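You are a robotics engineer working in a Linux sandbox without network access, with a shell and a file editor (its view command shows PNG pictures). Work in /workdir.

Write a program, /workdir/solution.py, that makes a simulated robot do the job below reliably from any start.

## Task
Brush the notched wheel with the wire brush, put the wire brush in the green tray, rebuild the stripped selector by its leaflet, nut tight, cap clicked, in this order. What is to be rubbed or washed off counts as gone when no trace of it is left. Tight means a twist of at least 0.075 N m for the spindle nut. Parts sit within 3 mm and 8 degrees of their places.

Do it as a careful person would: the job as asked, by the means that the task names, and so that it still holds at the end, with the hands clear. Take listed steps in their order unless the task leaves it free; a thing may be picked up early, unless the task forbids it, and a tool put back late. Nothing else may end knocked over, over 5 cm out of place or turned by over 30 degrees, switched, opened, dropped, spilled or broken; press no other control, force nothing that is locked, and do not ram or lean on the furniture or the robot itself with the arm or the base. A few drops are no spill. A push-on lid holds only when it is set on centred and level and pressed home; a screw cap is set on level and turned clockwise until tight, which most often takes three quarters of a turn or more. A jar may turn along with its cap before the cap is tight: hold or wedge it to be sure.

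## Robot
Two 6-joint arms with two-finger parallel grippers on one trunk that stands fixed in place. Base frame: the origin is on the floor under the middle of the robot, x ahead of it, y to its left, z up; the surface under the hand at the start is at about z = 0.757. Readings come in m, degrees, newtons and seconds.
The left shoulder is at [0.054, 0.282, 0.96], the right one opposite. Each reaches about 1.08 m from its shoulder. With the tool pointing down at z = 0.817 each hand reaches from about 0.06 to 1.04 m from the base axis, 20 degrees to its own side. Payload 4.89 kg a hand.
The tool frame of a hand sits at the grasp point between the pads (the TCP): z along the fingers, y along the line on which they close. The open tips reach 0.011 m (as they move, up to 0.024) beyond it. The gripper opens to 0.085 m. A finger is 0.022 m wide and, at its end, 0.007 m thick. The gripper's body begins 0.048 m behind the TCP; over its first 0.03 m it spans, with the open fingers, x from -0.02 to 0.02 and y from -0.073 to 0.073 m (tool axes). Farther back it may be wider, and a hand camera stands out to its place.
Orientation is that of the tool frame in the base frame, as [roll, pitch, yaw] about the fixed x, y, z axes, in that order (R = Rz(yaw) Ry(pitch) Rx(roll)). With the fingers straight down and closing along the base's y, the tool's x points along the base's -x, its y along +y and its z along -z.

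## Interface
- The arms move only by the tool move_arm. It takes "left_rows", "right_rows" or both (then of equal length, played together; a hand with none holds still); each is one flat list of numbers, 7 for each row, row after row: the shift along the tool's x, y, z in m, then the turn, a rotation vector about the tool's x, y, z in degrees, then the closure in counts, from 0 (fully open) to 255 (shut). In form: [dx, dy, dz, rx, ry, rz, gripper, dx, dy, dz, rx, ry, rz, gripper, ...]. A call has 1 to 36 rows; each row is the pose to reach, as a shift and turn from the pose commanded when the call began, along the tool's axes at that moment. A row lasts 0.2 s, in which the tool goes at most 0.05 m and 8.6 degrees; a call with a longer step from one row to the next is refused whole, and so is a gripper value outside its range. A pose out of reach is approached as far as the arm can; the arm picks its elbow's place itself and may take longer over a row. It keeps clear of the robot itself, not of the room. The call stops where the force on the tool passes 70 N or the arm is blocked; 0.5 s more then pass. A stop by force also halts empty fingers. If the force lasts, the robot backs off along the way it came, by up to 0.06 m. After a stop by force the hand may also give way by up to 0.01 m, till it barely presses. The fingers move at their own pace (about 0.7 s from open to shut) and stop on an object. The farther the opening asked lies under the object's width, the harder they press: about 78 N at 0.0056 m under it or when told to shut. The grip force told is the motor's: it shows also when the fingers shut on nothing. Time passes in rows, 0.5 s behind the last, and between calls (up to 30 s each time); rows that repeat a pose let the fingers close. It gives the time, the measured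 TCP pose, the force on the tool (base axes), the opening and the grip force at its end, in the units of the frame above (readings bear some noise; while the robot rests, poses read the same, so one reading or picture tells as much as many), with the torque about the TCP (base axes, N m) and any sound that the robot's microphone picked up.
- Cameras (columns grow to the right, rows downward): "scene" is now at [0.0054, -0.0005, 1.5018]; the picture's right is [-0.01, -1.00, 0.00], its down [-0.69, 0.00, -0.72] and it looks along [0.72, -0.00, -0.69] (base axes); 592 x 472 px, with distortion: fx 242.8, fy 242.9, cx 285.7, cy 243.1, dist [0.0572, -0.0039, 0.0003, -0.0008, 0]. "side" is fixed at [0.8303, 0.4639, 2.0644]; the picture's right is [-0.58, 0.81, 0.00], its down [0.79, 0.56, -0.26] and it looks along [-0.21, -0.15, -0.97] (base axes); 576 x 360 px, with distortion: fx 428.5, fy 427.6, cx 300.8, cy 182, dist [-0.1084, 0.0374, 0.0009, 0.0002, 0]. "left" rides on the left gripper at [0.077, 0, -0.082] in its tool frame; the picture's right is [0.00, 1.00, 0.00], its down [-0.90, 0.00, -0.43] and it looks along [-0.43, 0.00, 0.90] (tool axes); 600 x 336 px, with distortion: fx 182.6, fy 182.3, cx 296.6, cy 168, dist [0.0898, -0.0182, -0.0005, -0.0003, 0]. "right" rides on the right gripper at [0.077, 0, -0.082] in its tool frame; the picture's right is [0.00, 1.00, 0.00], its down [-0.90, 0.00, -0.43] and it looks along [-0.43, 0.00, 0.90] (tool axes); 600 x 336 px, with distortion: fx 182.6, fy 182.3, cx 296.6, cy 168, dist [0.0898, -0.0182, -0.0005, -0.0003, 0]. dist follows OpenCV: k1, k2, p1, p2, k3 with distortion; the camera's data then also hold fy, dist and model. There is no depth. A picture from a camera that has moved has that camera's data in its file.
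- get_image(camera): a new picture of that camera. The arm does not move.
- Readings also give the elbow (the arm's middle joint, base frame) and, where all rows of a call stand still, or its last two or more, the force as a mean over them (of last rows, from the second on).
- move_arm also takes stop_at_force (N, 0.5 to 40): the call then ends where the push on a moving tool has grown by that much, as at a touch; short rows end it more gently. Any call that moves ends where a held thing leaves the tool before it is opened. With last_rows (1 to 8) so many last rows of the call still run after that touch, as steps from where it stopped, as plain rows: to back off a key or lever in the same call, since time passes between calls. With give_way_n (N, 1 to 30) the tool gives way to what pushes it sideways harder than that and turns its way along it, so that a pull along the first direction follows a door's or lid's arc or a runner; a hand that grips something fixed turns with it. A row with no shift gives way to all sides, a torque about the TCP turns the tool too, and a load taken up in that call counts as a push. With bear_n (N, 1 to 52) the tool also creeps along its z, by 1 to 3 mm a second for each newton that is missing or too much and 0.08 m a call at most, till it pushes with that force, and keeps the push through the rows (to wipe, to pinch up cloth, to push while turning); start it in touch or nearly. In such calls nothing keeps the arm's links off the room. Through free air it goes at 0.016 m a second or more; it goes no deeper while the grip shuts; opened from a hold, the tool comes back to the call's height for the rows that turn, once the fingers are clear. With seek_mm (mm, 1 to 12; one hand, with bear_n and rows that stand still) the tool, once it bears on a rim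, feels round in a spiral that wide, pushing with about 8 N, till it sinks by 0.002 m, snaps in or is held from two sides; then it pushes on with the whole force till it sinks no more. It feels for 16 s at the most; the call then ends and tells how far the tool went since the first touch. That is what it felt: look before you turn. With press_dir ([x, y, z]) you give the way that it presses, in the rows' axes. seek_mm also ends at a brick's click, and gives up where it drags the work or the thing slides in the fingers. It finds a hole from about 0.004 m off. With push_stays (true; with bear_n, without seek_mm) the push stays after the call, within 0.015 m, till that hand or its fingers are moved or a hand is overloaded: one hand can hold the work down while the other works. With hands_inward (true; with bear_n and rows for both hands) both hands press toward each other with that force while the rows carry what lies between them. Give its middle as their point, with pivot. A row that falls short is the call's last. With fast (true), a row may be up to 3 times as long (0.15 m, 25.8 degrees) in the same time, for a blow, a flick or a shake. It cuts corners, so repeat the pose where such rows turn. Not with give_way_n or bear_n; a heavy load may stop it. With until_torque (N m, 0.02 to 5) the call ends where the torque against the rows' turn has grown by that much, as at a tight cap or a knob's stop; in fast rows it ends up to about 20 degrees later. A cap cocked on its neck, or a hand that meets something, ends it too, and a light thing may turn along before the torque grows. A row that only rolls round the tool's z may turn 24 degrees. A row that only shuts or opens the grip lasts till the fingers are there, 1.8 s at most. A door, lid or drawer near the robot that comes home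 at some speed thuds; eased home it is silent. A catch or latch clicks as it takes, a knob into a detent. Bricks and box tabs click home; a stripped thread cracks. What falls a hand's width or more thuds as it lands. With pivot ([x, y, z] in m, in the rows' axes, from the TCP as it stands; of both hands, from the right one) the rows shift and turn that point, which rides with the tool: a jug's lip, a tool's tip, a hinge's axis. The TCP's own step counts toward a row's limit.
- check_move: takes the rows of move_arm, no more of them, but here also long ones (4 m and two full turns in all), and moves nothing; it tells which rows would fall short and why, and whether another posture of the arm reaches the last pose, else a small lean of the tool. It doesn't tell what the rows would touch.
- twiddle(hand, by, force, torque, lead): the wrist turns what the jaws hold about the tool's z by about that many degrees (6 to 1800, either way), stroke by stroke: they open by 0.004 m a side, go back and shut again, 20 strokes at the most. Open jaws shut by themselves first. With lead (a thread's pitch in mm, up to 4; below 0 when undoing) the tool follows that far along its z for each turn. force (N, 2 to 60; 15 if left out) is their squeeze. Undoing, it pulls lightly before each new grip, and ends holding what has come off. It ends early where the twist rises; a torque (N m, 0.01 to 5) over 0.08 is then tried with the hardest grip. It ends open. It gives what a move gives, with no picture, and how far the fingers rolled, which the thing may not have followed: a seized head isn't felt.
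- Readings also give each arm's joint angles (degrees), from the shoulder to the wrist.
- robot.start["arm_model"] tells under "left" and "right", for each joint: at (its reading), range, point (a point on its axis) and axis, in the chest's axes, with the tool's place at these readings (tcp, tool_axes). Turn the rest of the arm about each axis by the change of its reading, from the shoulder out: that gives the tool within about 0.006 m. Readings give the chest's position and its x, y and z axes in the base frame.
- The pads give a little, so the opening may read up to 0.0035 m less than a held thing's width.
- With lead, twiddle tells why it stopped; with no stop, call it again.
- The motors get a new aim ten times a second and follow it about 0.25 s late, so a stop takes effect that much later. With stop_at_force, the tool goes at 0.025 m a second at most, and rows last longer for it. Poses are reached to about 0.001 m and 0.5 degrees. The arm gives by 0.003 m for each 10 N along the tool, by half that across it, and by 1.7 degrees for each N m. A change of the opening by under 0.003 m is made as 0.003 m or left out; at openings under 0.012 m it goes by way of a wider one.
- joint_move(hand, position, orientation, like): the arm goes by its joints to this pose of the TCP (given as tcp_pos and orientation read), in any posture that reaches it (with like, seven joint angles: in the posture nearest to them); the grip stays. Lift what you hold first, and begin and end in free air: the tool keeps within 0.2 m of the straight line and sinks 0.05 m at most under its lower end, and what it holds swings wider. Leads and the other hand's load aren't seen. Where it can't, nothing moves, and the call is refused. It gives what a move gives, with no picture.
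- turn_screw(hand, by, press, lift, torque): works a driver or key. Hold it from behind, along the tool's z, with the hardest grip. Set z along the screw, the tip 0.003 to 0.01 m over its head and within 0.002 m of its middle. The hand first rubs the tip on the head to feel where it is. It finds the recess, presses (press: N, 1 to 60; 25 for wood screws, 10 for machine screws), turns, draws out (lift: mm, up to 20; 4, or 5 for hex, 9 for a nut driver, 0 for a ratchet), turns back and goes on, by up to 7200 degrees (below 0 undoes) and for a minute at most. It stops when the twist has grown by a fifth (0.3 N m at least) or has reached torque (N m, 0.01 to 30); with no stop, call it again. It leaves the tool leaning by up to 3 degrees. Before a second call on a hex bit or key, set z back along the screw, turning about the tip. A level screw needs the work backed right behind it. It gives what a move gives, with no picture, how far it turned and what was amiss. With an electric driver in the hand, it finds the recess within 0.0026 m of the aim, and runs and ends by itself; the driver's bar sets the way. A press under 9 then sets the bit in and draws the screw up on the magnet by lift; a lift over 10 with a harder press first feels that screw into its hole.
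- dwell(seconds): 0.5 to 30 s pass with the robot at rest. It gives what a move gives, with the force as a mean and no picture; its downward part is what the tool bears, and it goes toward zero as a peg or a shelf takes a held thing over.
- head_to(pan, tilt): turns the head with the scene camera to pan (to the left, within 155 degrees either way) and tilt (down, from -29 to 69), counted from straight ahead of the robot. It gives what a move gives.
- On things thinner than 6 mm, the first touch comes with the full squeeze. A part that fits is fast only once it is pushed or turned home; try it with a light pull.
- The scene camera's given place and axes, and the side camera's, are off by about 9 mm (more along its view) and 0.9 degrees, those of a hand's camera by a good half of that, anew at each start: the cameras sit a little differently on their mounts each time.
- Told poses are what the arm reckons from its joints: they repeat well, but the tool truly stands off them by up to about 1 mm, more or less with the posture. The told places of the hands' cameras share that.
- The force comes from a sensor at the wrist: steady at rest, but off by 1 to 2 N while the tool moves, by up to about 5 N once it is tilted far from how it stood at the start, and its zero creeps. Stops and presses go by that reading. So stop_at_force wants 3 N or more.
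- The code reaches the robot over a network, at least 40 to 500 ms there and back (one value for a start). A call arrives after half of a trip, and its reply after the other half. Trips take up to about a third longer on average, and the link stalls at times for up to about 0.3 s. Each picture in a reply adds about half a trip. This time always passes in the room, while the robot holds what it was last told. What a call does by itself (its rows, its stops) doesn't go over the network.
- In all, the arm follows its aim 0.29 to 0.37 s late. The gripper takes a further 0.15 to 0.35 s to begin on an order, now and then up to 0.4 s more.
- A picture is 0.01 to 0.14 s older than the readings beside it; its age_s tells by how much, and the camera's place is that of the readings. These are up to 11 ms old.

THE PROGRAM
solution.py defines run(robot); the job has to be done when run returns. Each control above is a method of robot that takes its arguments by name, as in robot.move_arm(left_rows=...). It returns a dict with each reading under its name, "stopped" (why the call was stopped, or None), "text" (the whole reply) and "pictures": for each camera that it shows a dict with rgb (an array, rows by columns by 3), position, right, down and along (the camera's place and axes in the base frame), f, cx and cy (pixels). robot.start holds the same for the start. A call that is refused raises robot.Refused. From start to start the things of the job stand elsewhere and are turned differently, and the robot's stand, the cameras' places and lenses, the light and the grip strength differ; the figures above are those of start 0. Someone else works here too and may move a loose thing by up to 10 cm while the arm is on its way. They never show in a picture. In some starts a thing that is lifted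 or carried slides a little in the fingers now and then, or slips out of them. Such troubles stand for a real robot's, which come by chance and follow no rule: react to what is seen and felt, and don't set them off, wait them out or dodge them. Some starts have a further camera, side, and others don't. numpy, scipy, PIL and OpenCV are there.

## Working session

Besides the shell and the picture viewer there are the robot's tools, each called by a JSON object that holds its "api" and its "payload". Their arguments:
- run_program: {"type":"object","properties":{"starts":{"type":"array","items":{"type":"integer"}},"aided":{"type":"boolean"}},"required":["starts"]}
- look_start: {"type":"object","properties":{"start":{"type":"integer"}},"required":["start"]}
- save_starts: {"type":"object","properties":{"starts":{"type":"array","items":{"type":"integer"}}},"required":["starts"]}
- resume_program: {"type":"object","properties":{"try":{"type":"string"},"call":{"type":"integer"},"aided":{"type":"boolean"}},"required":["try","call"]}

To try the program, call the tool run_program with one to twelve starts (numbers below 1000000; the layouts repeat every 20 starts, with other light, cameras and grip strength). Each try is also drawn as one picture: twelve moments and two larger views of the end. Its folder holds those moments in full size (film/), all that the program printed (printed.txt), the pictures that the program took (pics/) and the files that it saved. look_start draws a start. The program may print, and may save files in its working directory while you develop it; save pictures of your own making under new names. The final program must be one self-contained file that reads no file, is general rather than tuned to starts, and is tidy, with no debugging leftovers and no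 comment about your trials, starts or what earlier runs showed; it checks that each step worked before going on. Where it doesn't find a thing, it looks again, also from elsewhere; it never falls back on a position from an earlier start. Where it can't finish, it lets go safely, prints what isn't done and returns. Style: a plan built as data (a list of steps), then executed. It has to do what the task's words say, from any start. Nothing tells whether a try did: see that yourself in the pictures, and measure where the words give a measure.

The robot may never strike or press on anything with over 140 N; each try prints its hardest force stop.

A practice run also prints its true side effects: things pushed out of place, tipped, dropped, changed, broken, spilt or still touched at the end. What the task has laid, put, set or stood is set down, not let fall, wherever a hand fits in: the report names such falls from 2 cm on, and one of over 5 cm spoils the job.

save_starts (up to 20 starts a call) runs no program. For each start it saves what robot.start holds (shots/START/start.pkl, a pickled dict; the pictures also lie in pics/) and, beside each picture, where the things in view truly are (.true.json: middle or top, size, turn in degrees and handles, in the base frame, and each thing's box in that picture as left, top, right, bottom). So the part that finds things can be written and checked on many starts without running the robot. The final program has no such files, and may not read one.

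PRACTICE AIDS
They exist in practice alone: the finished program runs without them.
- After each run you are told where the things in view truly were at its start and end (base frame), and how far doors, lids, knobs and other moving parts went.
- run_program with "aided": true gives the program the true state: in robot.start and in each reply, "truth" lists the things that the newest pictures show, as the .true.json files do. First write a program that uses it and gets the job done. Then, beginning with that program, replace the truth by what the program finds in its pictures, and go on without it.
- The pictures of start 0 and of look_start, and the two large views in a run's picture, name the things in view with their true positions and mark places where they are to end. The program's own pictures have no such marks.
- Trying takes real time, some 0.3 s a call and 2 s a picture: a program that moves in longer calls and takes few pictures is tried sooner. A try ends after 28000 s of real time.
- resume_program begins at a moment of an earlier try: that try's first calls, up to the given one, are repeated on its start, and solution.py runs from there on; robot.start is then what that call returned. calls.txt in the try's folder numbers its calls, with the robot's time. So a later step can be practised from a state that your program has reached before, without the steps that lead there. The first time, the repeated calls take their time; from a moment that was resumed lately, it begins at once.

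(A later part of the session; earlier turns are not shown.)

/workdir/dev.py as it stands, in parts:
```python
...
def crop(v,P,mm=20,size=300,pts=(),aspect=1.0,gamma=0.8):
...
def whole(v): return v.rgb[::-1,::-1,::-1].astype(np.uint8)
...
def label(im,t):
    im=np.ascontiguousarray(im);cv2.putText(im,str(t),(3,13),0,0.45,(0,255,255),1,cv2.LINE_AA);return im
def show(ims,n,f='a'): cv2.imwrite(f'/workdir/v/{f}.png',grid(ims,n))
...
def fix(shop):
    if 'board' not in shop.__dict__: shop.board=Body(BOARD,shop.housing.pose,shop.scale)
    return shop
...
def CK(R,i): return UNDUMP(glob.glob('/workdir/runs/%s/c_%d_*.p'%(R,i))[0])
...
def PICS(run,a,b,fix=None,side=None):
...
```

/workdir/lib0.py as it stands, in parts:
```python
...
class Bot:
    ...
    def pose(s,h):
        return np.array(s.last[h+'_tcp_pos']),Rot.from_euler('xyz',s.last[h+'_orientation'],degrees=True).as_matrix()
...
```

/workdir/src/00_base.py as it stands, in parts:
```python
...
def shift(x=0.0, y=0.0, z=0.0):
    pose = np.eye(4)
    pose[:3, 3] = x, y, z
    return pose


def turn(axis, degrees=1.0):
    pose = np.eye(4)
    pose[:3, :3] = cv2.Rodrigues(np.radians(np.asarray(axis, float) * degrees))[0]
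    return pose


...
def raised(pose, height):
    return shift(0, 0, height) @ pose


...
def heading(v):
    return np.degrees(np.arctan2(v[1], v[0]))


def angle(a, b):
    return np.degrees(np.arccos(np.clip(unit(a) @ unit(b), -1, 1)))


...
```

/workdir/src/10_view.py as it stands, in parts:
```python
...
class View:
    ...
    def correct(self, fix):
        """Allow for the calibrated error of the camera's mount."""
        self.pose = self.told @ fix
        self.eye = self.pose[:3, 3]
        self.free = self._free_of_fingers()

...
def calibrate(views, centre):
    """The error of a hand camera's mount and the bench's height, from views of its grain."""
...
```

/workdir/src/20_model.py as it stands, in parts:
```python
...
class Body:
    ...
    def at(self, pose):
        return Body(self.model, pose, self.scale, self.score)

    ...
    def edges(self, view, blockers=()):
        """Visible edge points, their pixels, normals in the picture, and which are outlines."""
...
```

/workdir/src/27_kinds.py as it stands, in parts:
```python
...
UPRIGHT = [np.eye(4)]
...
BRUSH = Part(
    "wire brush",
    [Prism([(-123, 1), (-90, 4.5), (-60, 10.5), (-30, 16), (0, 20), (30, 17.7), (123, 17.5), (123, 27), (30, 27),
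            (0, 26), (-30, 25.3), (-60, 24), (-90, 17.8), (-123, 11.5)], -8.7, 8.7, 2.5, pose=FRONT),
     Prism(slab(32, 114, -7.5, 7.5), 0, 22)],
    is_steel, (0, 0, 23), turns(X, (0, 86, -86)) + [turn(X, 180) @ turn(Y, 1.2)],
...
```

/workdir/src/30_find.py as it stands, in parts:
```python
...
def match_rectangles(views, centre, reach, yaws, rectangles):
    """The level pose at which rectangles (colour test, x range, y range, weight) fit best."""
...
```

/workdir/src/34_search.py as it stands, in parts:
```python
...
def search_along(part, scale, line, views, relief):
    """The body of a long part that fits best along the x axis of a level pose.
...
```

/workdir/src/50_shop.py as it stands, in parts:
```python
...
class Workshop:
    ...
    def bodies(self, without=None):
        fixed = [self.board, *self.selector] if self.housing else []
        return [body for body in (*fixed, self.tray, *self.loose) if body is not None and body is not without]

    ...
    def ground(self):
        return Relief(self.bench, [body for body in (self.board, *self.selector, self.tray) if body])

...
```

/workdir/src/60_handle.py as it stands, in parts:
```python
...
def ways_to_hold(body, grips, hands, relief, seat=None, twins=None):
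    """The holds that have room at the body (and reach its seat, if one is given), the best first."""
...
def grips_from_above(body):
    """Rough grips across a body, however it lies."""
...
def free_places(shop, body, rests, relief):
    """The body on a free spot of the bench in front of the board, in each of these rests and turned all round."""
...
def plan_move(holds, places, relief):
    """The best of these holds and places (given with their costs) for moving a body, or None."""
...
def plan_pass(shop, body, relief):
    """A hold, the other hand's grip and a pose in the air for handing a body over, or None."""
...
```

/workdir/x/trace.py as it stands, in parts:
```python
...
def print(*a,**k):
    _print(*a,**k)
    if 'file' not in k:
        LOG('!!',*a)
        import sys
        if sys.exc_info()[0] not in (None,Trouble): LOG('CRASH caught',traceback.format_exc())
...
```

View /workdir/v/a.png

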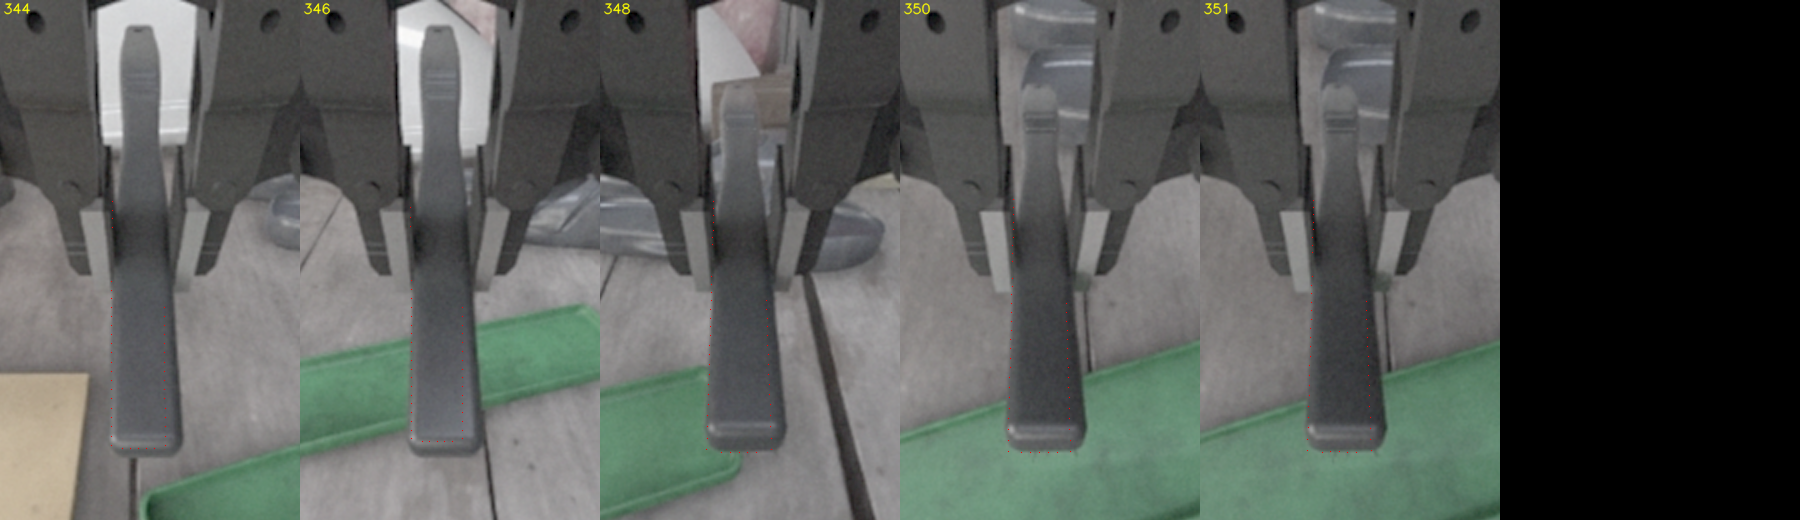

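```bash
cd /workdir && ls runs | tr '\n' ' '; ls runs/030_start2/ | grep '^c_'; cat build.sh; cat x/dbg.py x/trace.py | head -150; cat cfg.json; df -h . | tail -1
```

```text
002_start0 003_start0 005_start0 005_start16 005_start19 005_start3 006_start0 006_start19 007_start0 008_start0 009_start0 010_start0 011_start0 012_start0 013_start0 014_start0 015_start0 016_start0 017_start0 018_start100 018_start101 018_start102 018_start103 018_start104 018_start105 018_start106 018_start107 018_start108 018_start109 019_start15 019_start4 020_start0 020_start5 021_start5 022_start5 023_start5 024_start5 025_start10 025_start16 025_start17 025_start19 025_start3 025_start8 026_start0 026_start1 026_start16 026_start19 026_start3 027_start0 027_start1 027_start16 027_start19 027_start3 028_start3 029_start3 030_start2 030_start4 030_start5 030_start6 030_start7 030_start9 031_start10 031_start11 031_start12 031_start13 031_start14 031_start8 032_start34 032_start35 032_start36 032_start37 032_start38 032_start39 033_start34 034_start34 035_start40 035_start41 035_start43 035_start48 035_start54 035_start56 036_start40 037_start60 037_start62 037_start63 037_start65 037_start66 037_start67 038_start69 038_start70 038_start71 038_start72 038_start73 038_start83 039_start71 040_start71 041_start200 041_start201 041_start202 041_start203 041_start204 041_start205 042_start206 042_start207 042_start208 042_start209 042_start210 042_start211 043_start212 043_start213 043_start214 043_start215 044_start216 044_start217 044_start218 044_start219 045_start218 045_start301 045_start303 045_start308 045_start310 045_start319 046_start302 046_start305 046_start309 046_start312 046_start315 046_start318 c_10_596_1158.0.p
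c_11_660_1239.8.p
c_12_707_1304.2.p
c_13_752_1357.2.p
c_14_775_1385.0.p
c_15_840_1473.2.p
c_16_892_1547.0.p
c_17_957_1630.5.p
c_18_958_1631.6.p
c_19_968_1643.5.p
c_1_58_96.3.p
c_2_274_472.2.p
c_3_360_669.0.p
c_4_368_687.7.p
c_5_393_726.6.p
c_6_442_793.9.p
c_7_486_861.3.p
c_8_530_933.3.p
c_9_579_1134.9.p
#!/bin/sh
python3 - "$@" <<'P'
import glob,sys
open('solution.py','w').write('\n\n\n'.join(open(f).read().strip('\n') for f in sorted(glob.glob('src/*.py'))+sys.argv[1:])+'\n')
P
python3 -m py_compile solution.py
import pickle,time as _t,os,traceback,io,resource
np.set_printoptions(precision=2,suppress=True,linewidth=170)
cv2.setNumThreads(1)
DBG={'n':0,'clock':0,'pic':0}
def LOG(*a):
    with open('log.txt','a') as f: print('[%d|%d|c%d]'%(DBG['n'],DBG['clock'],_t.process_time()),*a,file=f)
def SAVE(name,v):
    d={k:x for k,x in v.__dict__.items() if k not in('tint','edge_field','soft_edges','free')}; d['rgb']=d['rgb'].astype(np.uint8); d['hand']=v.hand.name
    pickle.dump(d,open(name+'.pkl','wb')); return v
def TRUTH(rep): return {t['name']:t for t in rep.get('truth',[]) if 'centre' in t}
def EXTRA(rep):
    return ' | '.join(l for l in rep['text'].split('\n') if not l.startswith(('clock','left_','right_','chest','head pan','left joints','right joints')))
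class Spy:
    def __init__(s,r): s.r=r; s.start=r.start; s.Refused=r.Refused
    def __getattr__(s,n):
        def f(**k):
            if DBG['n']>DBG.get('cap',1e9): raise GeneratorExit('call cap')
            DBG['n']+=1; rep=getattr(s.r,n)(**k); DBG['clock']=rep.get('clock',DBG['clock'])
            if 'truth' in rep and n=='get_image': DBG['truth']=rep['truth']
            if n!='get_image' and EXTRA(rep): LOG('   >',n,EXTRA(rep).replace('the force on the tool changed by as much as was asked','TOUCH').split('; the commanded pose')[0][:200])
            return rep
        return f
_look=Hand.look
def _lk(self):
    v=_look(self); v.id=DBG['n']; v.truth=DBG.get('truth'); SAVE('p%04d'%v.id,v); return v
Hand.look=_lk
def DUMP(name,obj):
    names={id(v):k for k,v in globals().items() if isinstance(v,Model)}
    def enc(o):
        if isinstance(o,Model): return ('@M',names[id(o)])
        if isinstance(o,View): return ('@V',os.path.abspath(getattr(o,'file','p%04d'%o.id)),o.pose,o.hand.name)
        if isinstance(o,Spy): return None
        if isinstance(o,(Body,Hand,Workshop)): return ('@O',type(o).__name__,{k:enc(v) for k,v in o.__dict__.items() if k not in('reply','hands')})
        if isinstance(o,(list,tuple)): return [enc(x) for x in o]
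        if isinstance(o,dict): return {k:enc(v) for k,v in o.items()}
        return o
    pickle.dump(enc(obj),open(name+'.p','wb'))
def UNDUMP(f,robot=None):
    vs=[]
    def dec(o):
        if isinstance(o,tuple):
            if o[0]=='@M': return globals()[o[1]]
            if o[0]=='@V':
                p=o[1] if os.path.exists(o[1]+'.pkl') else os.path.join(os.path.dirname(os.path.abspath(f)),os.path.basename(o[1]))
                v=View.__new__(View); v.__dict__.update(pickle.load(open(p+'.pkl','rb'))); v.rgb=v.rgb.astype(np.float32); v.correct(inv(v.told)@o[2]); v.file=p; vs.append(v); return v
            x=object.__new__(globals()[o[1]]); x.__dict__.update({k:dec(v) for k,v in o[2].items()})
            if 'robot' in x.__dict__: x.robot=robot
            if o[1]=='Workshop': x.hands=x.left,x.right; DBG['shop']=x
            return x
        if isinstance(o,list): return [dec(x) for x in o]
        if isinstance(o,dict): return {k:dec(v) for k,v in o.items()}
        return o
    r=dec(pickle.load(open(f,'rb')))
    for v in vs:
        if 'shop' in DBG: v.hand=getattr(DBG['shop'],v.hand)
    return r
import json,glob
def _wrap(name,after):
    f=globals()[name]
    def g(*a,**k):
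        r=f(*a,**k)
        try: after(r,*a,**k)
        except Exception: LOG('logfail',name,traceback.format_exc()[-300:])
        return r
    globals()[name]=g
def HF(p): return inv(DBG['shop'].housing.pose)@p
def D(b):
    if b is None: return 'None'
    p=HF(b.pose); return '%s L%.2f %s y%.0f t%.0f'%(b.model.name.split()[-1],b.likeness,apply(inv(DBG['shop'].housing.pose),b.middle).round(1),heading(p[:3,0]),angle(p[:3,2],Z))
def firsts(r):
    o={}
    for b in r: o.setdefault((b.model,round(angle(b.pose[:3,2],Z)/90)),b)
    return ' | '.join([D(r[0])]+['%s %.2f t%d'%(b.model.name.split()[-1],b.likeness,k[1]*90) for k,b in list(o.items())[1:3]]) if r else 'none'
_wrap('search',lambda r,*a:LOG(' search',firsts(r)))
_wrap('search_along',lambda r,*a:LOG(' along',D(r)))
_wrap('confirm',lambda r,shop,b:LOG(' confirm',D(r),'was',D(b)))
_wrap('plan_move',lambda r,*a:r and LOG(' plan_move to',D(r[0].body.at(r[1])),'tool tilt %.0f'%angle(r[0].tool_at(r[1])[:3,2],-Z)))
_wrap('pass_over',lambda r,*a:LOG(' passed to',r.name,r.gap,r.force))
_pick=pick
def pick(shop,body,hold):
    g=hold.grip;LOG(' pick',hold.hand.name,'w',g.width,'ah',g.ahead,'open %.0f cost %.0f tilt %.0f'%(hold.opening,hold.cost,angle(hold.tool[:3,2],-Z)))
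    DBG['rate']=1
    try: _pick(shop,body,hold)
    finally: DBG['rate']=0
    LOG('  gap %.1f of %.1f'%(hold.hand.gap,g.width*body.scale))
_wrap('rate',lambda r,b,*a,**k:DBG.get('rate') and LOG('  rate %.2f'%r,apply(inv(DBG['shop'].housing.pose),b.middle).round(1)))
_ch=check_hold
def check_hold(hand,*a):
    p=hand.load.pose;r=_ch(hand,*a);LOG('  hold',(hand.load.pose-p)[:3,3],rotvec(hand.load.pose@inv(p)));DUMP('h%04d'%DBG['n'],hand.load.at(p));return r
_ss=sight_selector
def sight_selector(shop,*a,**k):
    p=shop.housing.pose;DBG['rate']=1
    try: r=_ss(shop,*a,**k)
    finally: DBG['rate']=0
    d=inv(p)@shop.housing.pose;LOG(' housing moved',d[:2,3],'%.2f'%rotvec(d)[2]);DUMP('v%04d'%DBG['n'],dict(shop=shop,views=r));return r
def _meth(n):
    f=getattr(Hand,n)
    def g(h,*a,**k):
        r=f(h,*a,**k)
        if h.load: p=HF(h.held.pose);LOG('  ',n,(p[:3,3]/h.load.scale).round(1),'y%.0f'%heading(p[:3,0]),'gap %.1f'%h.gap,'F',h.force,'Tz',h.torque[2])
        return r
    setattr(Hand,n,g)
for _n in('touch','feel_round','twiddle'):_meth(_n)
_pl=Hand.play
def _play(h,poses,**k):
    r=_pl(h,poses,**k)
    if length(h.force)>9 or 'until_torque' in k: LOG('   force',h.force,h.torque,'z %.1f'%h.pose[2,3])
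    return r
Hand.play=_play
_print=print
def print(*a,**k):
    _print(*a,**k)
    if 'file' not in k:
        LOG('!!',*a)
        import sys
        if sys.exc_info()[0] not in (None,Trouble): LOG('CRASH caught',traceback.format_exc())
def run(robot):
    cfg=json.load(open('/workdir/cfg.json'));spy=Spy(robot);first=0
    try:
        if robot.start['clock']>5:
            for f in sorted(glob.glob('/workdir/runs/%s/c*.p'%cfg.get('from','*')))[::-1]:
                if 'force' in cfg:
                    f=cfg['force'];shop=UNDUMP(f,spy);_,first,n,clock=os.path.basename(f)[:-2].split('_');first=int(first)
                    for h in shop.hands: h.read(robot.start);h.aim=h.pose;h.opening=0 if h.load else h.gap
                    break
                _,first,n,clock=os.path.basename(f)[:-2].split('_');first=int(first)
                if abs(float(clock)-robot.start['clock'])<cfg.get('slack',3):
                    shop=UNDUMP(f,spy)
                    if all(length(h.pose[:3,3]-np.array(robot.start[h.name+'_tcp_pos'])*1000)<3 for h in shop.hands): break
            else: LOG('no checkpoint',robot.start['clock']);return
            shop.fitted=[b if b.pose[2,3]>500 else b.at(shop.housing.pose@b.pose) for b in shop.fitted]
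            DBG['n']=int(n);LOG('resumed',f)
            for h in shop.hands: h.read(robot.start)
        else: shop=Workshop(spy)
        DBG['shop']=shop
        if 'experiment' in globals(): return experiment(shop)
        for i,step in list(enumerate(PLAN))[first:cfg.get('last',99)]:
            if i: shop.left.read(spy.dwell(seconds=0.5));DUMP('c_%d_%d_%.1f'%(i,DBG['n'],DBG['clock']),shop)
            LOG('STEP',i,step.title);DBG['cap']=DBG['n']+cfg.get('cap',250)*(1.6 if i in(1,2) else 1)
            if i in cfg.get('skip',[]): continue
            if not carry_out(shop,step): LOG('FAILED');break
        else: LOG('ALL DONE')
        shop.left.read(spy.dwell(seconds=0.5));DUMP('c_%d_%d_%.1f'%(i+1,DBG['n'],DBG['clock']),shop)
        if cfg.get('last',99)>20:
            carry_out(shop,Step('empty',empty_hands))
            if len(shop.fitted)==10: sight_selector(shop,shop.nearer_hand(shop.housing.middle))
            carry_out(shop,Step('withdraw',withdraw))
        LOG('END',resource.getrusage(0).ru_maxrss>>10,'MB',[p.name for p in missing_parts(shop)])
    except (Exception,GeneratorExit): LOG('CRASH',traceback.format_exc())

{"cap":300,"from":"038_*"}
/dev/vda        252G   21G   61G  26% /
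```

```bash
cd /workdir && cat > t2.py <<'E'
from dev import *
shop=fix(CK('030_start2',5)); 
print(shop.bench,shop.scale,shop.tray.middle,heading(shop.tray.pose[:3,0]))
vs=PICS('046_start302',357,364)
cal=PICS('046_start302',0,60,side='right')
print([v.id for v in cal])
g=cal[-6:] if cal[-1].eye[2]<shop.bench+300 else [v for v in cal if v.eye[2]<shop.bench+300][:6]
g=[v for v in cal if v.eye[2]<shop.bench+300][:6]
frame = shop.front @ turn(Z, -90) @ shift(40, 0, 9)
f=calibrate(g,frame[:3,3]-9*Z); print(f[1]); pickle.dump(f,open('fix302.p','wb'))
dz=f[1]-shop.bench
shop.bench+=dz
for b in shop.bodies(): b.pose=raised(b.pose,dz)
shop.clutter=shop.clutter+dz*Z
for v in vs: v.correct(f[0])
old=[b for b in shop.loose if b.model is BRUSH][0]; shop.loose.remove(old)
for h in shop.hands: h.balks=[]
def options(tag):
    b=search_along(BRUSH,shop.scale,old.line,vs,shop.ground())
    b2=search_along(BRUSH,shop.scale,shift(604,-348,777)@turn(Z,116),vs,shop.ground())
    for x in (b,b2): print(tag,x.middle,heading(x.pose[:3,0]),angle(x.pose[:3,2],Z),x.likeness)
    b=b2
    relief=shop.relief()
    print(' carries',len(ways_to_hold(b,BRUSH.carries,shop.hands,relief)),'pass',plan_pass(shop,b,relief) is not None)
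    gs=list(grips_from_above(b)); holds=ways_to_hold(b,gs,shop.hands,relief,twins=UPRIGHT)
    as_it=shift(*-b.pose[:3,3])@b.pose
    pl=list(free_places(shop,b,[as_it],relief))
    print(' above',len(gs),len(holds),'places',len(pl),plan_move(holds,[(0,p) for p in pl],relief) is not None)
    return b
b=options('stale')
print(match_rectangles(vs, (700, -100, shop.bench + 6), 750, range(-180, 0, 3),[(is_green, (-144, 144), (-38, 38), 1.0)]))
shop.tray=shop.tray.at(shift(574,-345,shop.bench)@turn(Z,-90))
b=options('true')
show([crop(v,b.middle,150,900,[b.edges(v)[0],shop.tray.edges(v)[0]],0.5) for v in vs],2)
E
python3 t2.py; sed -n 114,132p src/27_kinds.py
```

```text
756.3338096438673 0.9655638854643999 [ 610.35 -345.1   763.09] -78.68390265332563
[0, 6, 8, 11, 13, 54, 56, 59]
757.1136652597794
stale [ 608.75 -342.98  772.65] -83.26045454947956 177.21177572688984 0.47838250477821465
stale [ 563.21 -315.28  772.73] 115.38989247696425 0.7327998114611455 0.5790843263558608
 carries 250 pass False
 above 192 275 places 4 True
(np.float32(1.0161672), array([[   0.  ,    1.  ,    0.  ,  574.  ],
       [  -1.  ,    0.  ,    0.  , -350.  ],
       [   0.  ,    0.  ,    1.  ,  763.11],
       [   0.  ,    0.  ,    0.  ,    1.  ]]))
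true [ 574.35 -287.82  778.75] 111.16880958937635 86.36340715446832 0.3286923180996997
true [ 598.94 -350.11  783.03] 121.19206887890469 178.03667866755353 0.8720106418345788
 carries 12 pass False
 above 216 206 places 4 True
BRUSH = Part(
    "wire brush",
    [Prism([(-123, 1), (-90, 4.5), (-60, 10.5), (-30, 16), (0, 20), (30, 17.7), (123, 17.5), (123, 27), (30, 27),
            (0, 26), (-30, 25.3), (-60, 24), (-90, 17.8), (-123, 11.5)], -8.7, 8.7, 2.5, pose=FRONT),
     Prism(slab(32, 114, -7.5, 7.5), 0, 22)],
    is_steel, (0, 0, 23), turns(X, (0, 86, -86)) + [turn(X, 180) @ turn(Y, 1.2)],
    [Grip((x, 0, 22), yaw, width, lean, depth, cost=cost + abs(x) / 4, roll=roll)
     for roll, width, depth, last, cost in ((0, 18, 9, 100, 0), (180, 18, 3, 0, 0),
                                            (15, 18.8, 9, 60, 25), (-15, 18.8, 9, 60, 25))
     for x in range(-40, last + 1, 20) for yaw in (0, 180) for lean in range(-45, 46, 15)],
    rests=turns(X, (0, 128, -128)),
    passes=[(Grip((-15, 0, 22), giving, 11.5, depth=6, roll=roll, rough=True), Grip((60, 0, 22), taking, 18, depth=9))
            for giving in (0, 180) for roll in (90, -90) for taking in (0, 180)],
    spacing=3.0, cell=0.6)
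WHEEL = Part(
    "notched wheel",
    [Prism(toothed_rim(), 0, 10, 0.3, [KEY_HOLE]), Prism(disc(11), 5, 18, 0.7, [KEY_HOLE]),
     Prism(slab(9.3, 23.6, -29.7, -22), 5, 17, 0.5)],
    is_steel, (0, 0, 15), combined(TILTS + ROLLS[2:3], spins(12)),
```

View /workdir/v/a.png

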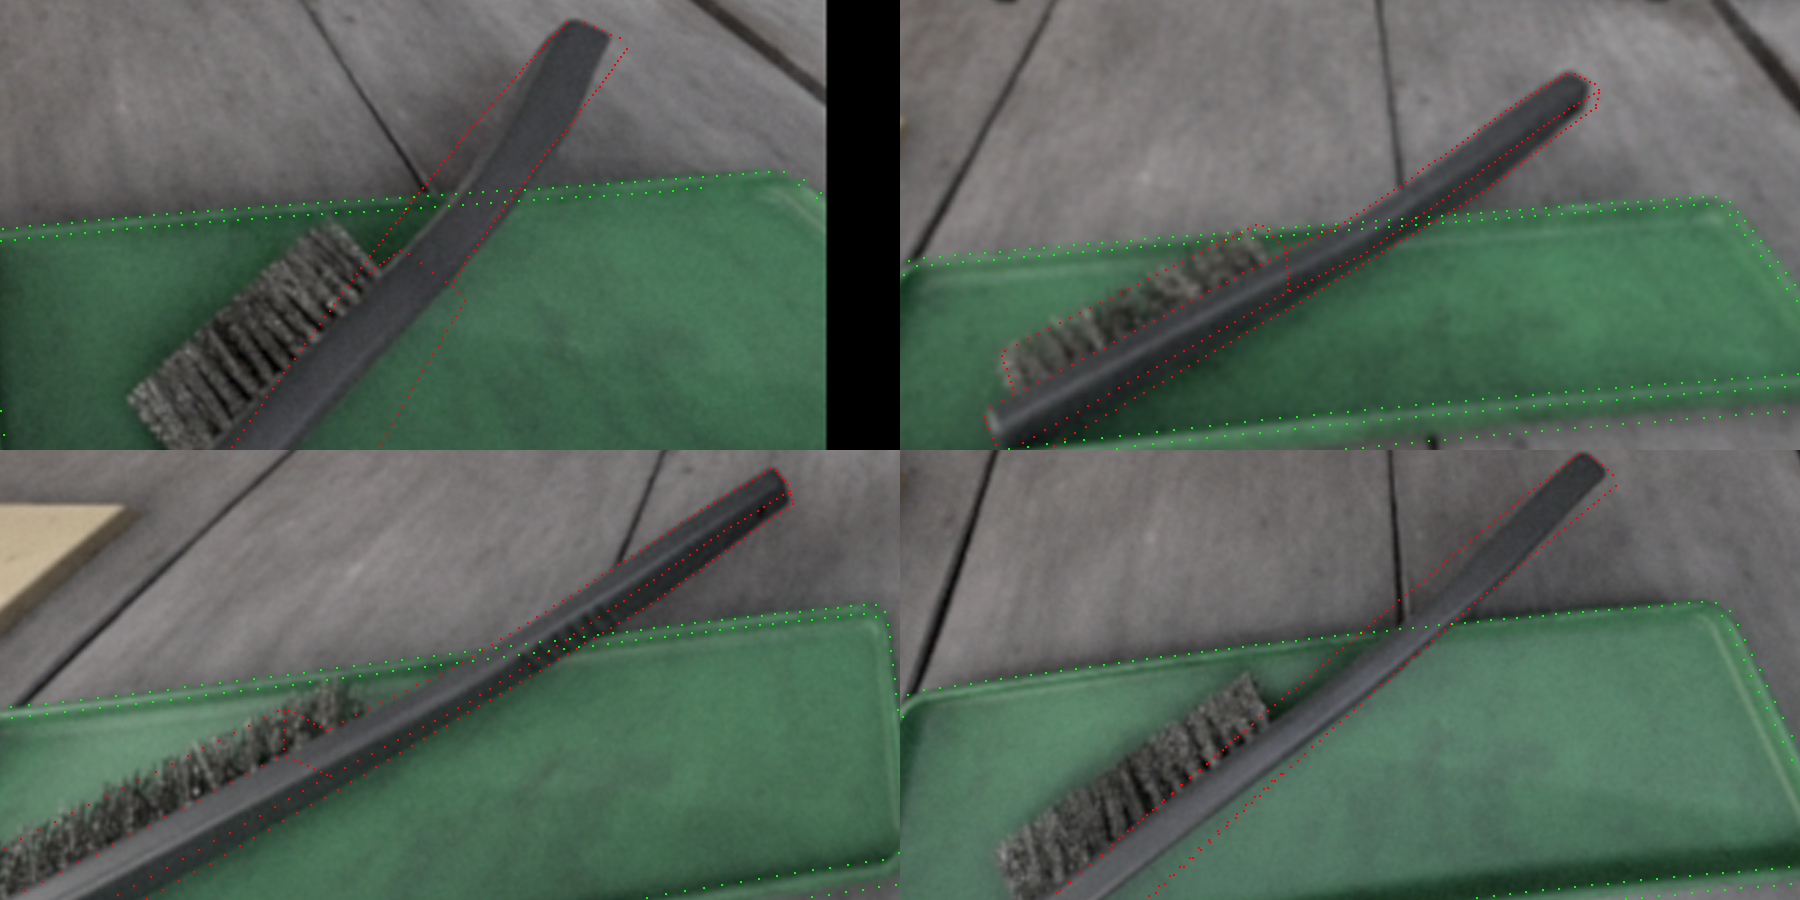

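```bash
cd /workdir && cat > t1.py <<'E'
from dev import *
vs=PICS('046_start302',365,2000)
print(len(vs))
i=0;o=[]
for v in vs:
    d=v.pose[:3,:3]@[0,-0.3,1]; p=v.eye+d*(775-v.eye[2])/d[2]
    o.append('%d%s(%d,%d)'%(v.id,v.hand.name[0],p[0],p[1]))
print(' '.join(o[-110:]))
show([label(whole(v),v.id) for v in vs[-9:]],3)
E
python3 t1.py
```

```text
228
625l(584,251) 627l(572,151) 629l(561,51) 631l(700,36) 634l(712,134) 636l(723,234) 638l(1033,389) 641l(932,246) 643l(990,110) 645l(1028,258) 647l(845,135) 649l(836,271) 651l(699,320) 653l(801,214) 656l(545,431) 658l(532,322) 660l(520,211) 662l(508,102) 664l(920,51) 666l(932,141) 668l(941,230) 670l(953,319) 672l(960,409) 674l(704,407) 676l(691,288) 678l(677,169) 680l(663,50) 683r(492,-6) 685r(483,-116) 687r(469,-224) 689r(513,-366) 691r(665,-343) 693r(882,-305) 695r(890,-216) 697r(901,-127) 699r(910,-38) 701r(650,-68) 703r(635,-189) 706r(984,-102) 708r(1030,-177) 710r(1034,-330) 712r(1011,-229) 714r(872,-376) 716r(746,-490) 719r(813,-663) 722r(823,-513) 726r(539,-30) 728r(489,-191) 730r(601,-316) 732r(562,-174) 734r(752,-551) 737r(581,-492) 739r(465,-613) 741r(605,-568) 743r(985,-103) 745r(1029,-176) 747r(1035,-330) 749r(1011,-229) 751r(1023,-224) 753r(1041,-323) 755r(1039,-465) 757r(1033,-352) 759r(995,-147) 761r(1051,-220) 763r(1035,-370) 765r(1027,-268) 767r(995,-150) 769r(1050,-224) 771r(1035,-374) 773r(1028,-269) 776r(993,-153) 778r(1051,-225) 780r(1033,-376) 782r(1028,-271) 784r(993,-152) 786r(1050,-224) 788r(1033,-376) 790r(1027,-270) 792r(994,-154) 794r(1050,-226) 796r(1045,-377) 798r(1028,-271) 800r(995,-155) 802r(1049,-228) 804r(1045,-376) 806r(1027,-272) 808r(994,-155) 810r(1050,-229) 812r(1044,-377) 814r(1027,-273) 817r(995,-157) 819r(1049,-231) 821r(1045,-380) 823r(1028,-274) 825r(996,-158) 827r(1050,-233) 829r(1044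,-381) 831r(1029,-276) 833r(996,-159) 835r(1048,-234) 837r(1045,-383) 839r(1028,-277) 841r(995,-158) 843r(1049,-233) 845r(1046,-381) 847r(1027,-277) 849r(1006,-152) 851r(1051,-233) 853r(1043,-381) 855r(1028,-278)
```

View /workdir/v/a.png

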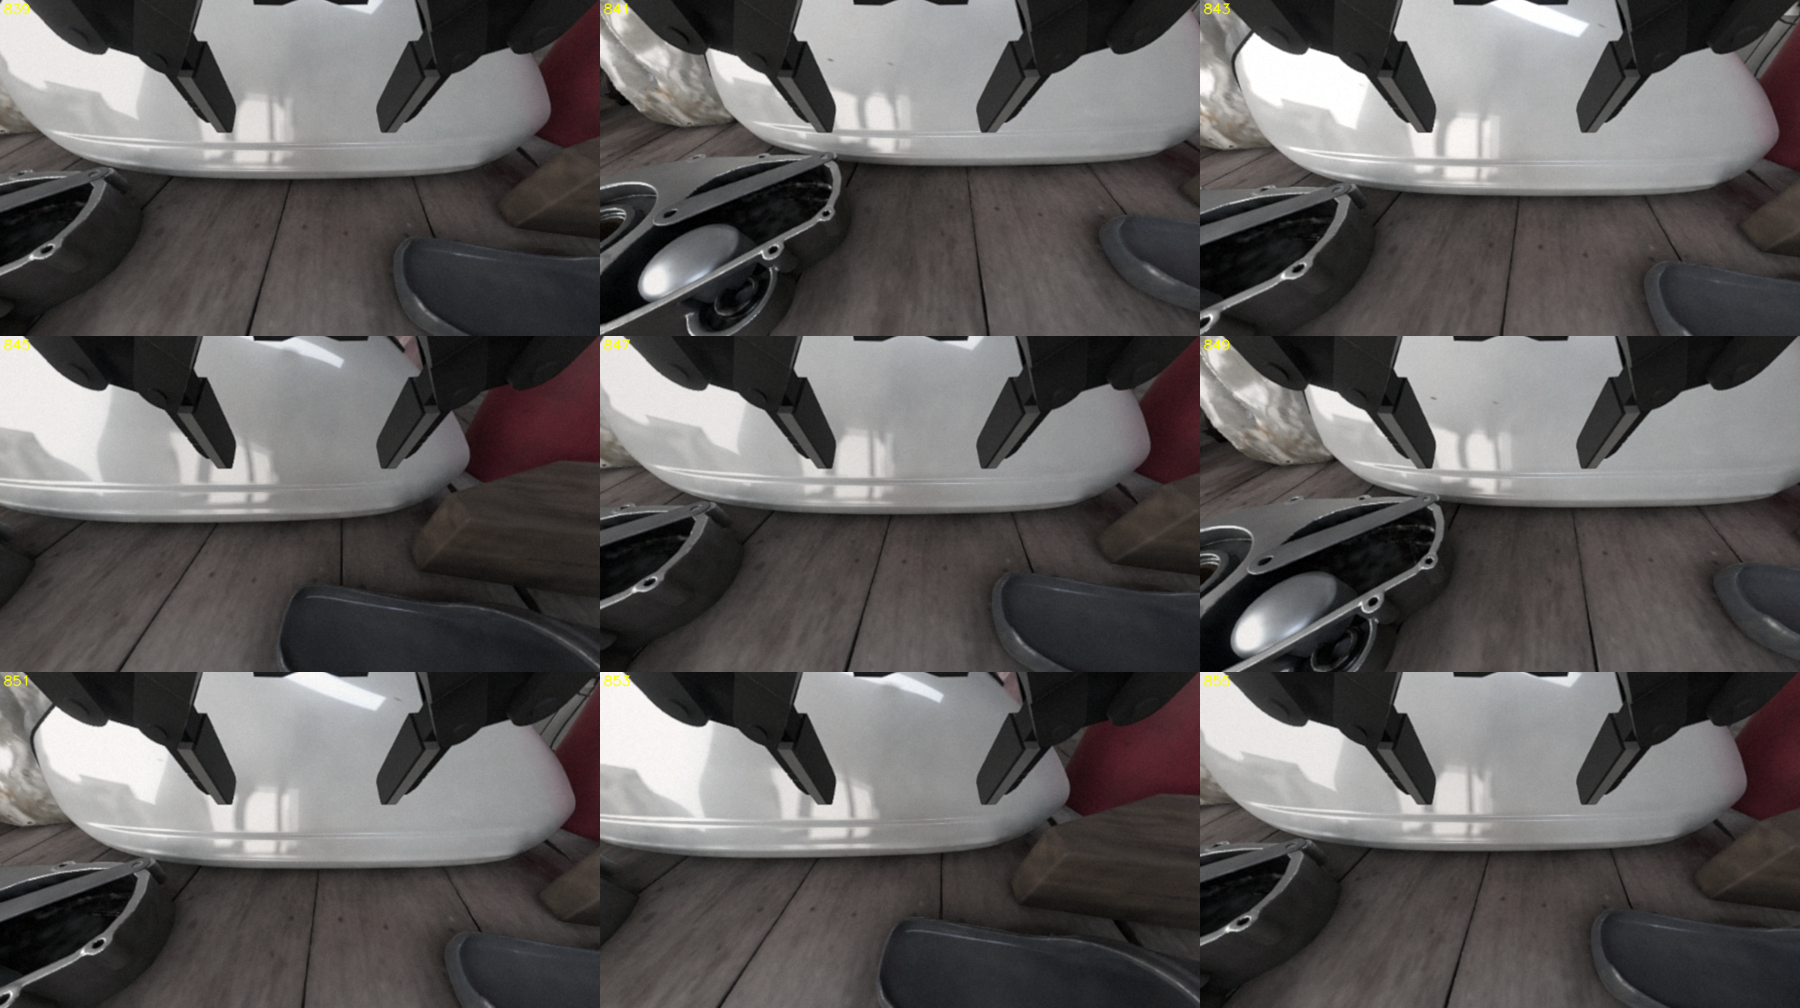

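```bash
cd /workdir
ls *.py | tr '\n' ' '; sed -n 1,46p src/27_kinds.py; sed -n 94,158p src/34_search.py; grep -c " along" runs/03*/log.txt | tr '\n' ' '; grep -h "along\|confirm brush" runs/032_start34/log.txt | head -20
```

```text
bfit.py bspot.py cov.py dev.py ed.py ev.py fake.py fin.py geo.py leaf.py lib0.py lint.py mont.py moved.py pitch.py seat.py sh.py shapefit.py solution.py t.py t1.py t2.py t3.py t4.py tab.py tune.py vs.py def turns(axis, degrees):
    return [turn(axis, d) for d in degrees]


def combined(*choices):
    return [np.linalg.multi_dot([np.eye(4), *poses]) for poses in itertools.product(*choices)]


def is_brass(tint):
    return tint[..., 1] > 0.55


def is_steel(tint):
    return tint[..., 1] < 0.22


def is_black(tint):
    return (tint[..., 1] < 0.15) & (tint[..., 0] < 0.1)


def is_wood(tint):
    return (tint[..., 0] > 0.05) & (tint[..., 1] > 0.17) & (np.abs(tint[..., 2]) < 0.12)


def is_blue(tint):
    return tint[..., 1] < -0.3


def is_green(tint):
    return tint[..., 2] > 0.22


UPRIGHT = [np.eye(4)]
TILTS = UPRIGHT + [turn(turn(Z, a)[:3, 0], tilt) for tilt in (8, 16, 24) for a in range(0, 360, 30 if tilt > 8 else 60)]
ROLLS = turns(Y, (0, 90, 180, 270))
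SHUFFLES = [shift(x, y) for x, y in disc(2, sides=4)]
ALONG_LEVER = [turn(Z, -7)]


def spins(step, span=360):
    return turns(Z, range(0, span, step))


def either_way_up(height):
    return [np.eye(4), shift(0, 0, height) @ turn(X, 180)]

def dark_points(views, height):
    """Points at this height on whatever is darker than its surroundings and wider than a crack."""
    grid = level_grid(shift(750, 0, height), (-600, 600), (-700, 700), 0, 2)
    light, total = 0, 1e-9
    for view in views:
        pixels = view.project(grid)
        weight = view.sees(pixels) * (200 / length(grid - view.eye)) ** 6
        light += weight * view.tint(pixels)[..., 0]
        total += weight
    fine, coarse = (cv2.morphologyEx(light / total, cv2.MORPH_CLOSE, np.ones((size, size))) for size in (4, 25))
    return grid[coarse - fine > 0.3]


def find_ridges(cloud, bench, span):
    """Poses of long, narrow and low things in a cloud of points, the plainest first."""
    step, centre, reach = 3.0, np.array([750, 0, bench]), 600
    cloud = cloud[length(cloud - centre) < reach - step] - centre
    heights = np.zeros((int(2 * reach / step),) * 2, np.float32)
    np.maximum.at(heights, tuple(((cloud[:, 1::-1] + reach) / step + 0.5).astype(int).T), cloud[:, 2])
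    ridges = []
    for yaw in range(0, 180, 3):
        grid = level_grid(turn(Z, yaw), (-reach, reach), (-reach, reach), 0, step)
        turned = sample(heights, (grid[..., :2] + reach) / step, cv2.INTER_NEAREST)
        low, tall, taken = (cv2.blur(cells.astype(np.float32), (int(span / step), 5))
                            for cells in ((turned > 9) & (turned < 42), turned >= 42, turned > 12))
        fit = low - tall - sum(np.roll(taken, rows, 0) for rows in (-11, -7, 7, 11))
        cell = np.unravel_index(fit.argmax(), fit.shape)
        ridges.append((fit[cell], shift(*centre + grid[cell]) @ turn(Z, yaw)))
    return [pose for fit, pose in sorted(ridges, key=lambda entry: -entry[0]) if fit > 0.08]


def guess_poses(part, scale, spot, views, relief):
    """Bodies of this part, with their heads within 4.5 mm of the spot, whose edges match the views best."""
    lies = part.lies[:, :3, :3]
    feelers = ((part.feelers - part.head) * scale @ lies.transpose(0, 2, 1)).astype(np.float32)
    squares = (spot + corners((-3, 0, 3), (-3, 0, 3), [0])).astype(np.float32)
    lifts = relief.lift(squares[:, None, None] + feelers)
    spot = np.r_[spot[:2], np.median(lifts)]
    centres = lifts + (lies @ (part.mass_centre - part.head))[:, 2] * scale
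    square, lie = np.nonzero(centres < centres.min(1, keepdims=True) + 0.3 * part.radius + 2)
    heads = squares[square] + lifts[square, lie, None] * Z
    heads = (heads[:, None] + corners((-0.75, 0.75), (-0.75, 0.75), [0])).reshape(-1, 3)
    lie = np.repeat(lie, 4)
    directions, all_points, all_tangents = part.aspects
    fit = np.zeros(len(lie))
    for view in views:
        aspect = (unit(view.eye - spot) @ lies @ directions.T).argmax(1)
        turned = lies.transpose(0, 2, 1).astype(np.float32)
        flatten = (view.project(spot + np.eye(3) * 0.5) - view.project(spot - np.eye(3) * 0.5)).astype(np.float32)
        offsets = (all_points[aspect] - part.head.astype(np.float32)) @ turned * np.float32(scale)
        nearness = 1 / (1 + offsets @ np.float32(view.pose[:3, 2] / ((spot - view.eye) @ view.pose[:3, 2])))
        along = unit(all_tangents[aspect] @ (turned @ flatten))
        phase = -(along[..., 0] - 1j * along[..., 1]) ** 2
        pixels = (offsets @ flatten * nearness[..., None])[lie] + np.float32(view.project(heads) + 0.5)[:, None]
        index = pixels[..., 1].astype(np.int32) * view.free.shape[1] + pixels[..., 0].astype(np.int32)
        fit += (view.soft_edges.take(index, mode="clip") * phase[lie]).real.mean(1) / len(views)
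        keep = np.argsort(-fit)[:len(fit) // 4 + 300]
        fit, heads, lie = fit[keep], heads[keep], lie[keep]
    bodies = []
    while len(bodies) < 4 and fit.max() > 0:
        best = fit.argmax()
        bodies.append(Body(part, shift(*heads[best]) @ part.lies[lie[best]] @ shift(*-part.head * scale), scale))
        bodies[-1].score = fit[best] * colour_share(bodies[-1], views)
        fit[(np.einsum("nij,ij->n", lies, lies[lie[best]]) > 2.6)[lie]] = 0
    return bodies
runs/030_start2/log.txt:5 runs/030_start4/log.txt:5 runs/030_start5/log.txt:5 runs/030_start6/log.txt:11 runs/030_start7/log.txt:5 runs/030_start9/log.txt:5 runs/031_start10/log.txt:5 runs/031_start11/log.txt:5 runs/031_start12/log.txt:5 runs/031_start13/log.txt:5 runs/031_start14/log.txt:5 runs/031_start8/log.txt:5 runs/032_start34/log.txt:12 runs/032_start35/log.txt:5 runs/032_start36/log.txt:5 runs/032_start37/log.txt:5 runs/032_start38/log.txt:5 runs/032_start39/log.txt:11 runs/033_start34/log.txt:48 runs/034_start34/log.txt:14 runs/035_start40/log.txt:5 runs/035_start41/log.txt:5 runs/035_start43/log.txt:5 runs/035_start48/log.txt:5 runs/035_start54/log.txt:5 runs/035_start56/log.txt:5 runs/036_start40/log.txt:6 runs/037_start60/log.txt:5 runs/037_start62/log.txt:5 runs/037_start63/log.txt:5 runs/037_start65/log.txt:5 runs/037_start66/log.txt:5 runs/037_start67/log.txt:5 runs/038_start69/log.txt:5 runs/038_start70/log.txt:5 runs/038_start71/log.txt:5 runs/038_start72/log.txt:5 runs/038_start73/log.txt:7 runs/038_start83/log.txt:11 runs/039_start71/log.txt:0 [97|166|c38]  along brush L1.51 [208.2 150.    4.9] y161 t0
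[97|166|c44]  along brush L0.76 [372.9 470.1  -1. ] y-171 t90
[97|166|c45]  along brush L1.89 [208.6 149.8   5. ] y161 t0
[97|166|c49]  along brush L1.24 [401.7 476.   -1. ] y13 t90
[107|214|c52]  along brush L1.68 [209.  148.7   5.4] y160 t0
[216|467|c169]  confirm brush L1.66 [208.8 148.8   5.7] y161 t0 was brush L1.68 [209.  148.7   5.4] y160 t0
[271|589|c182]  confirm brush L2.01 [ 295.5 -220.5    5.7] y30 t0 was brush L0.00 [ 294.6 -221.2    5.7] y30 t0
[323|689|c192]  along brush L0.29 [ 300.  -292.3   -0.6] y-91 t90
[335|713|c202]  along brush L0.93 [ 215.9 -250.7    5.1] y76 t0
[335|713|c206]  along brush L0.17 [270.2 -88.9  11.7] y8 t90
[335|713|c211]  along brush L0.86 [ 202.8 -250.6   -0.9] y85 t90
[335|713|c216]  along brush L0.20 [ 128.3 -173.6    7. ] y-129 t90
[343|749|c223]  along brush L0.95 [ 217.7 -243.6    5.5] y76 t0
[351|766|c224]  confirm brush L1.02 [ 217.8 -243.6    5.7] y76 t0 was brush L0.95 [ 217.7 -243.6    5.5] y76 t0
[427|943|c236]  along brush L1.14 [ 295.2 -221.1    5.1] y-149 t0
[427|943|c236]  confirm brush L1.14 [ 295.  -221.3    5.7] y-149 t0 was brush L0.00 [ 294.6 -221.2    5.7] y30 t0
```

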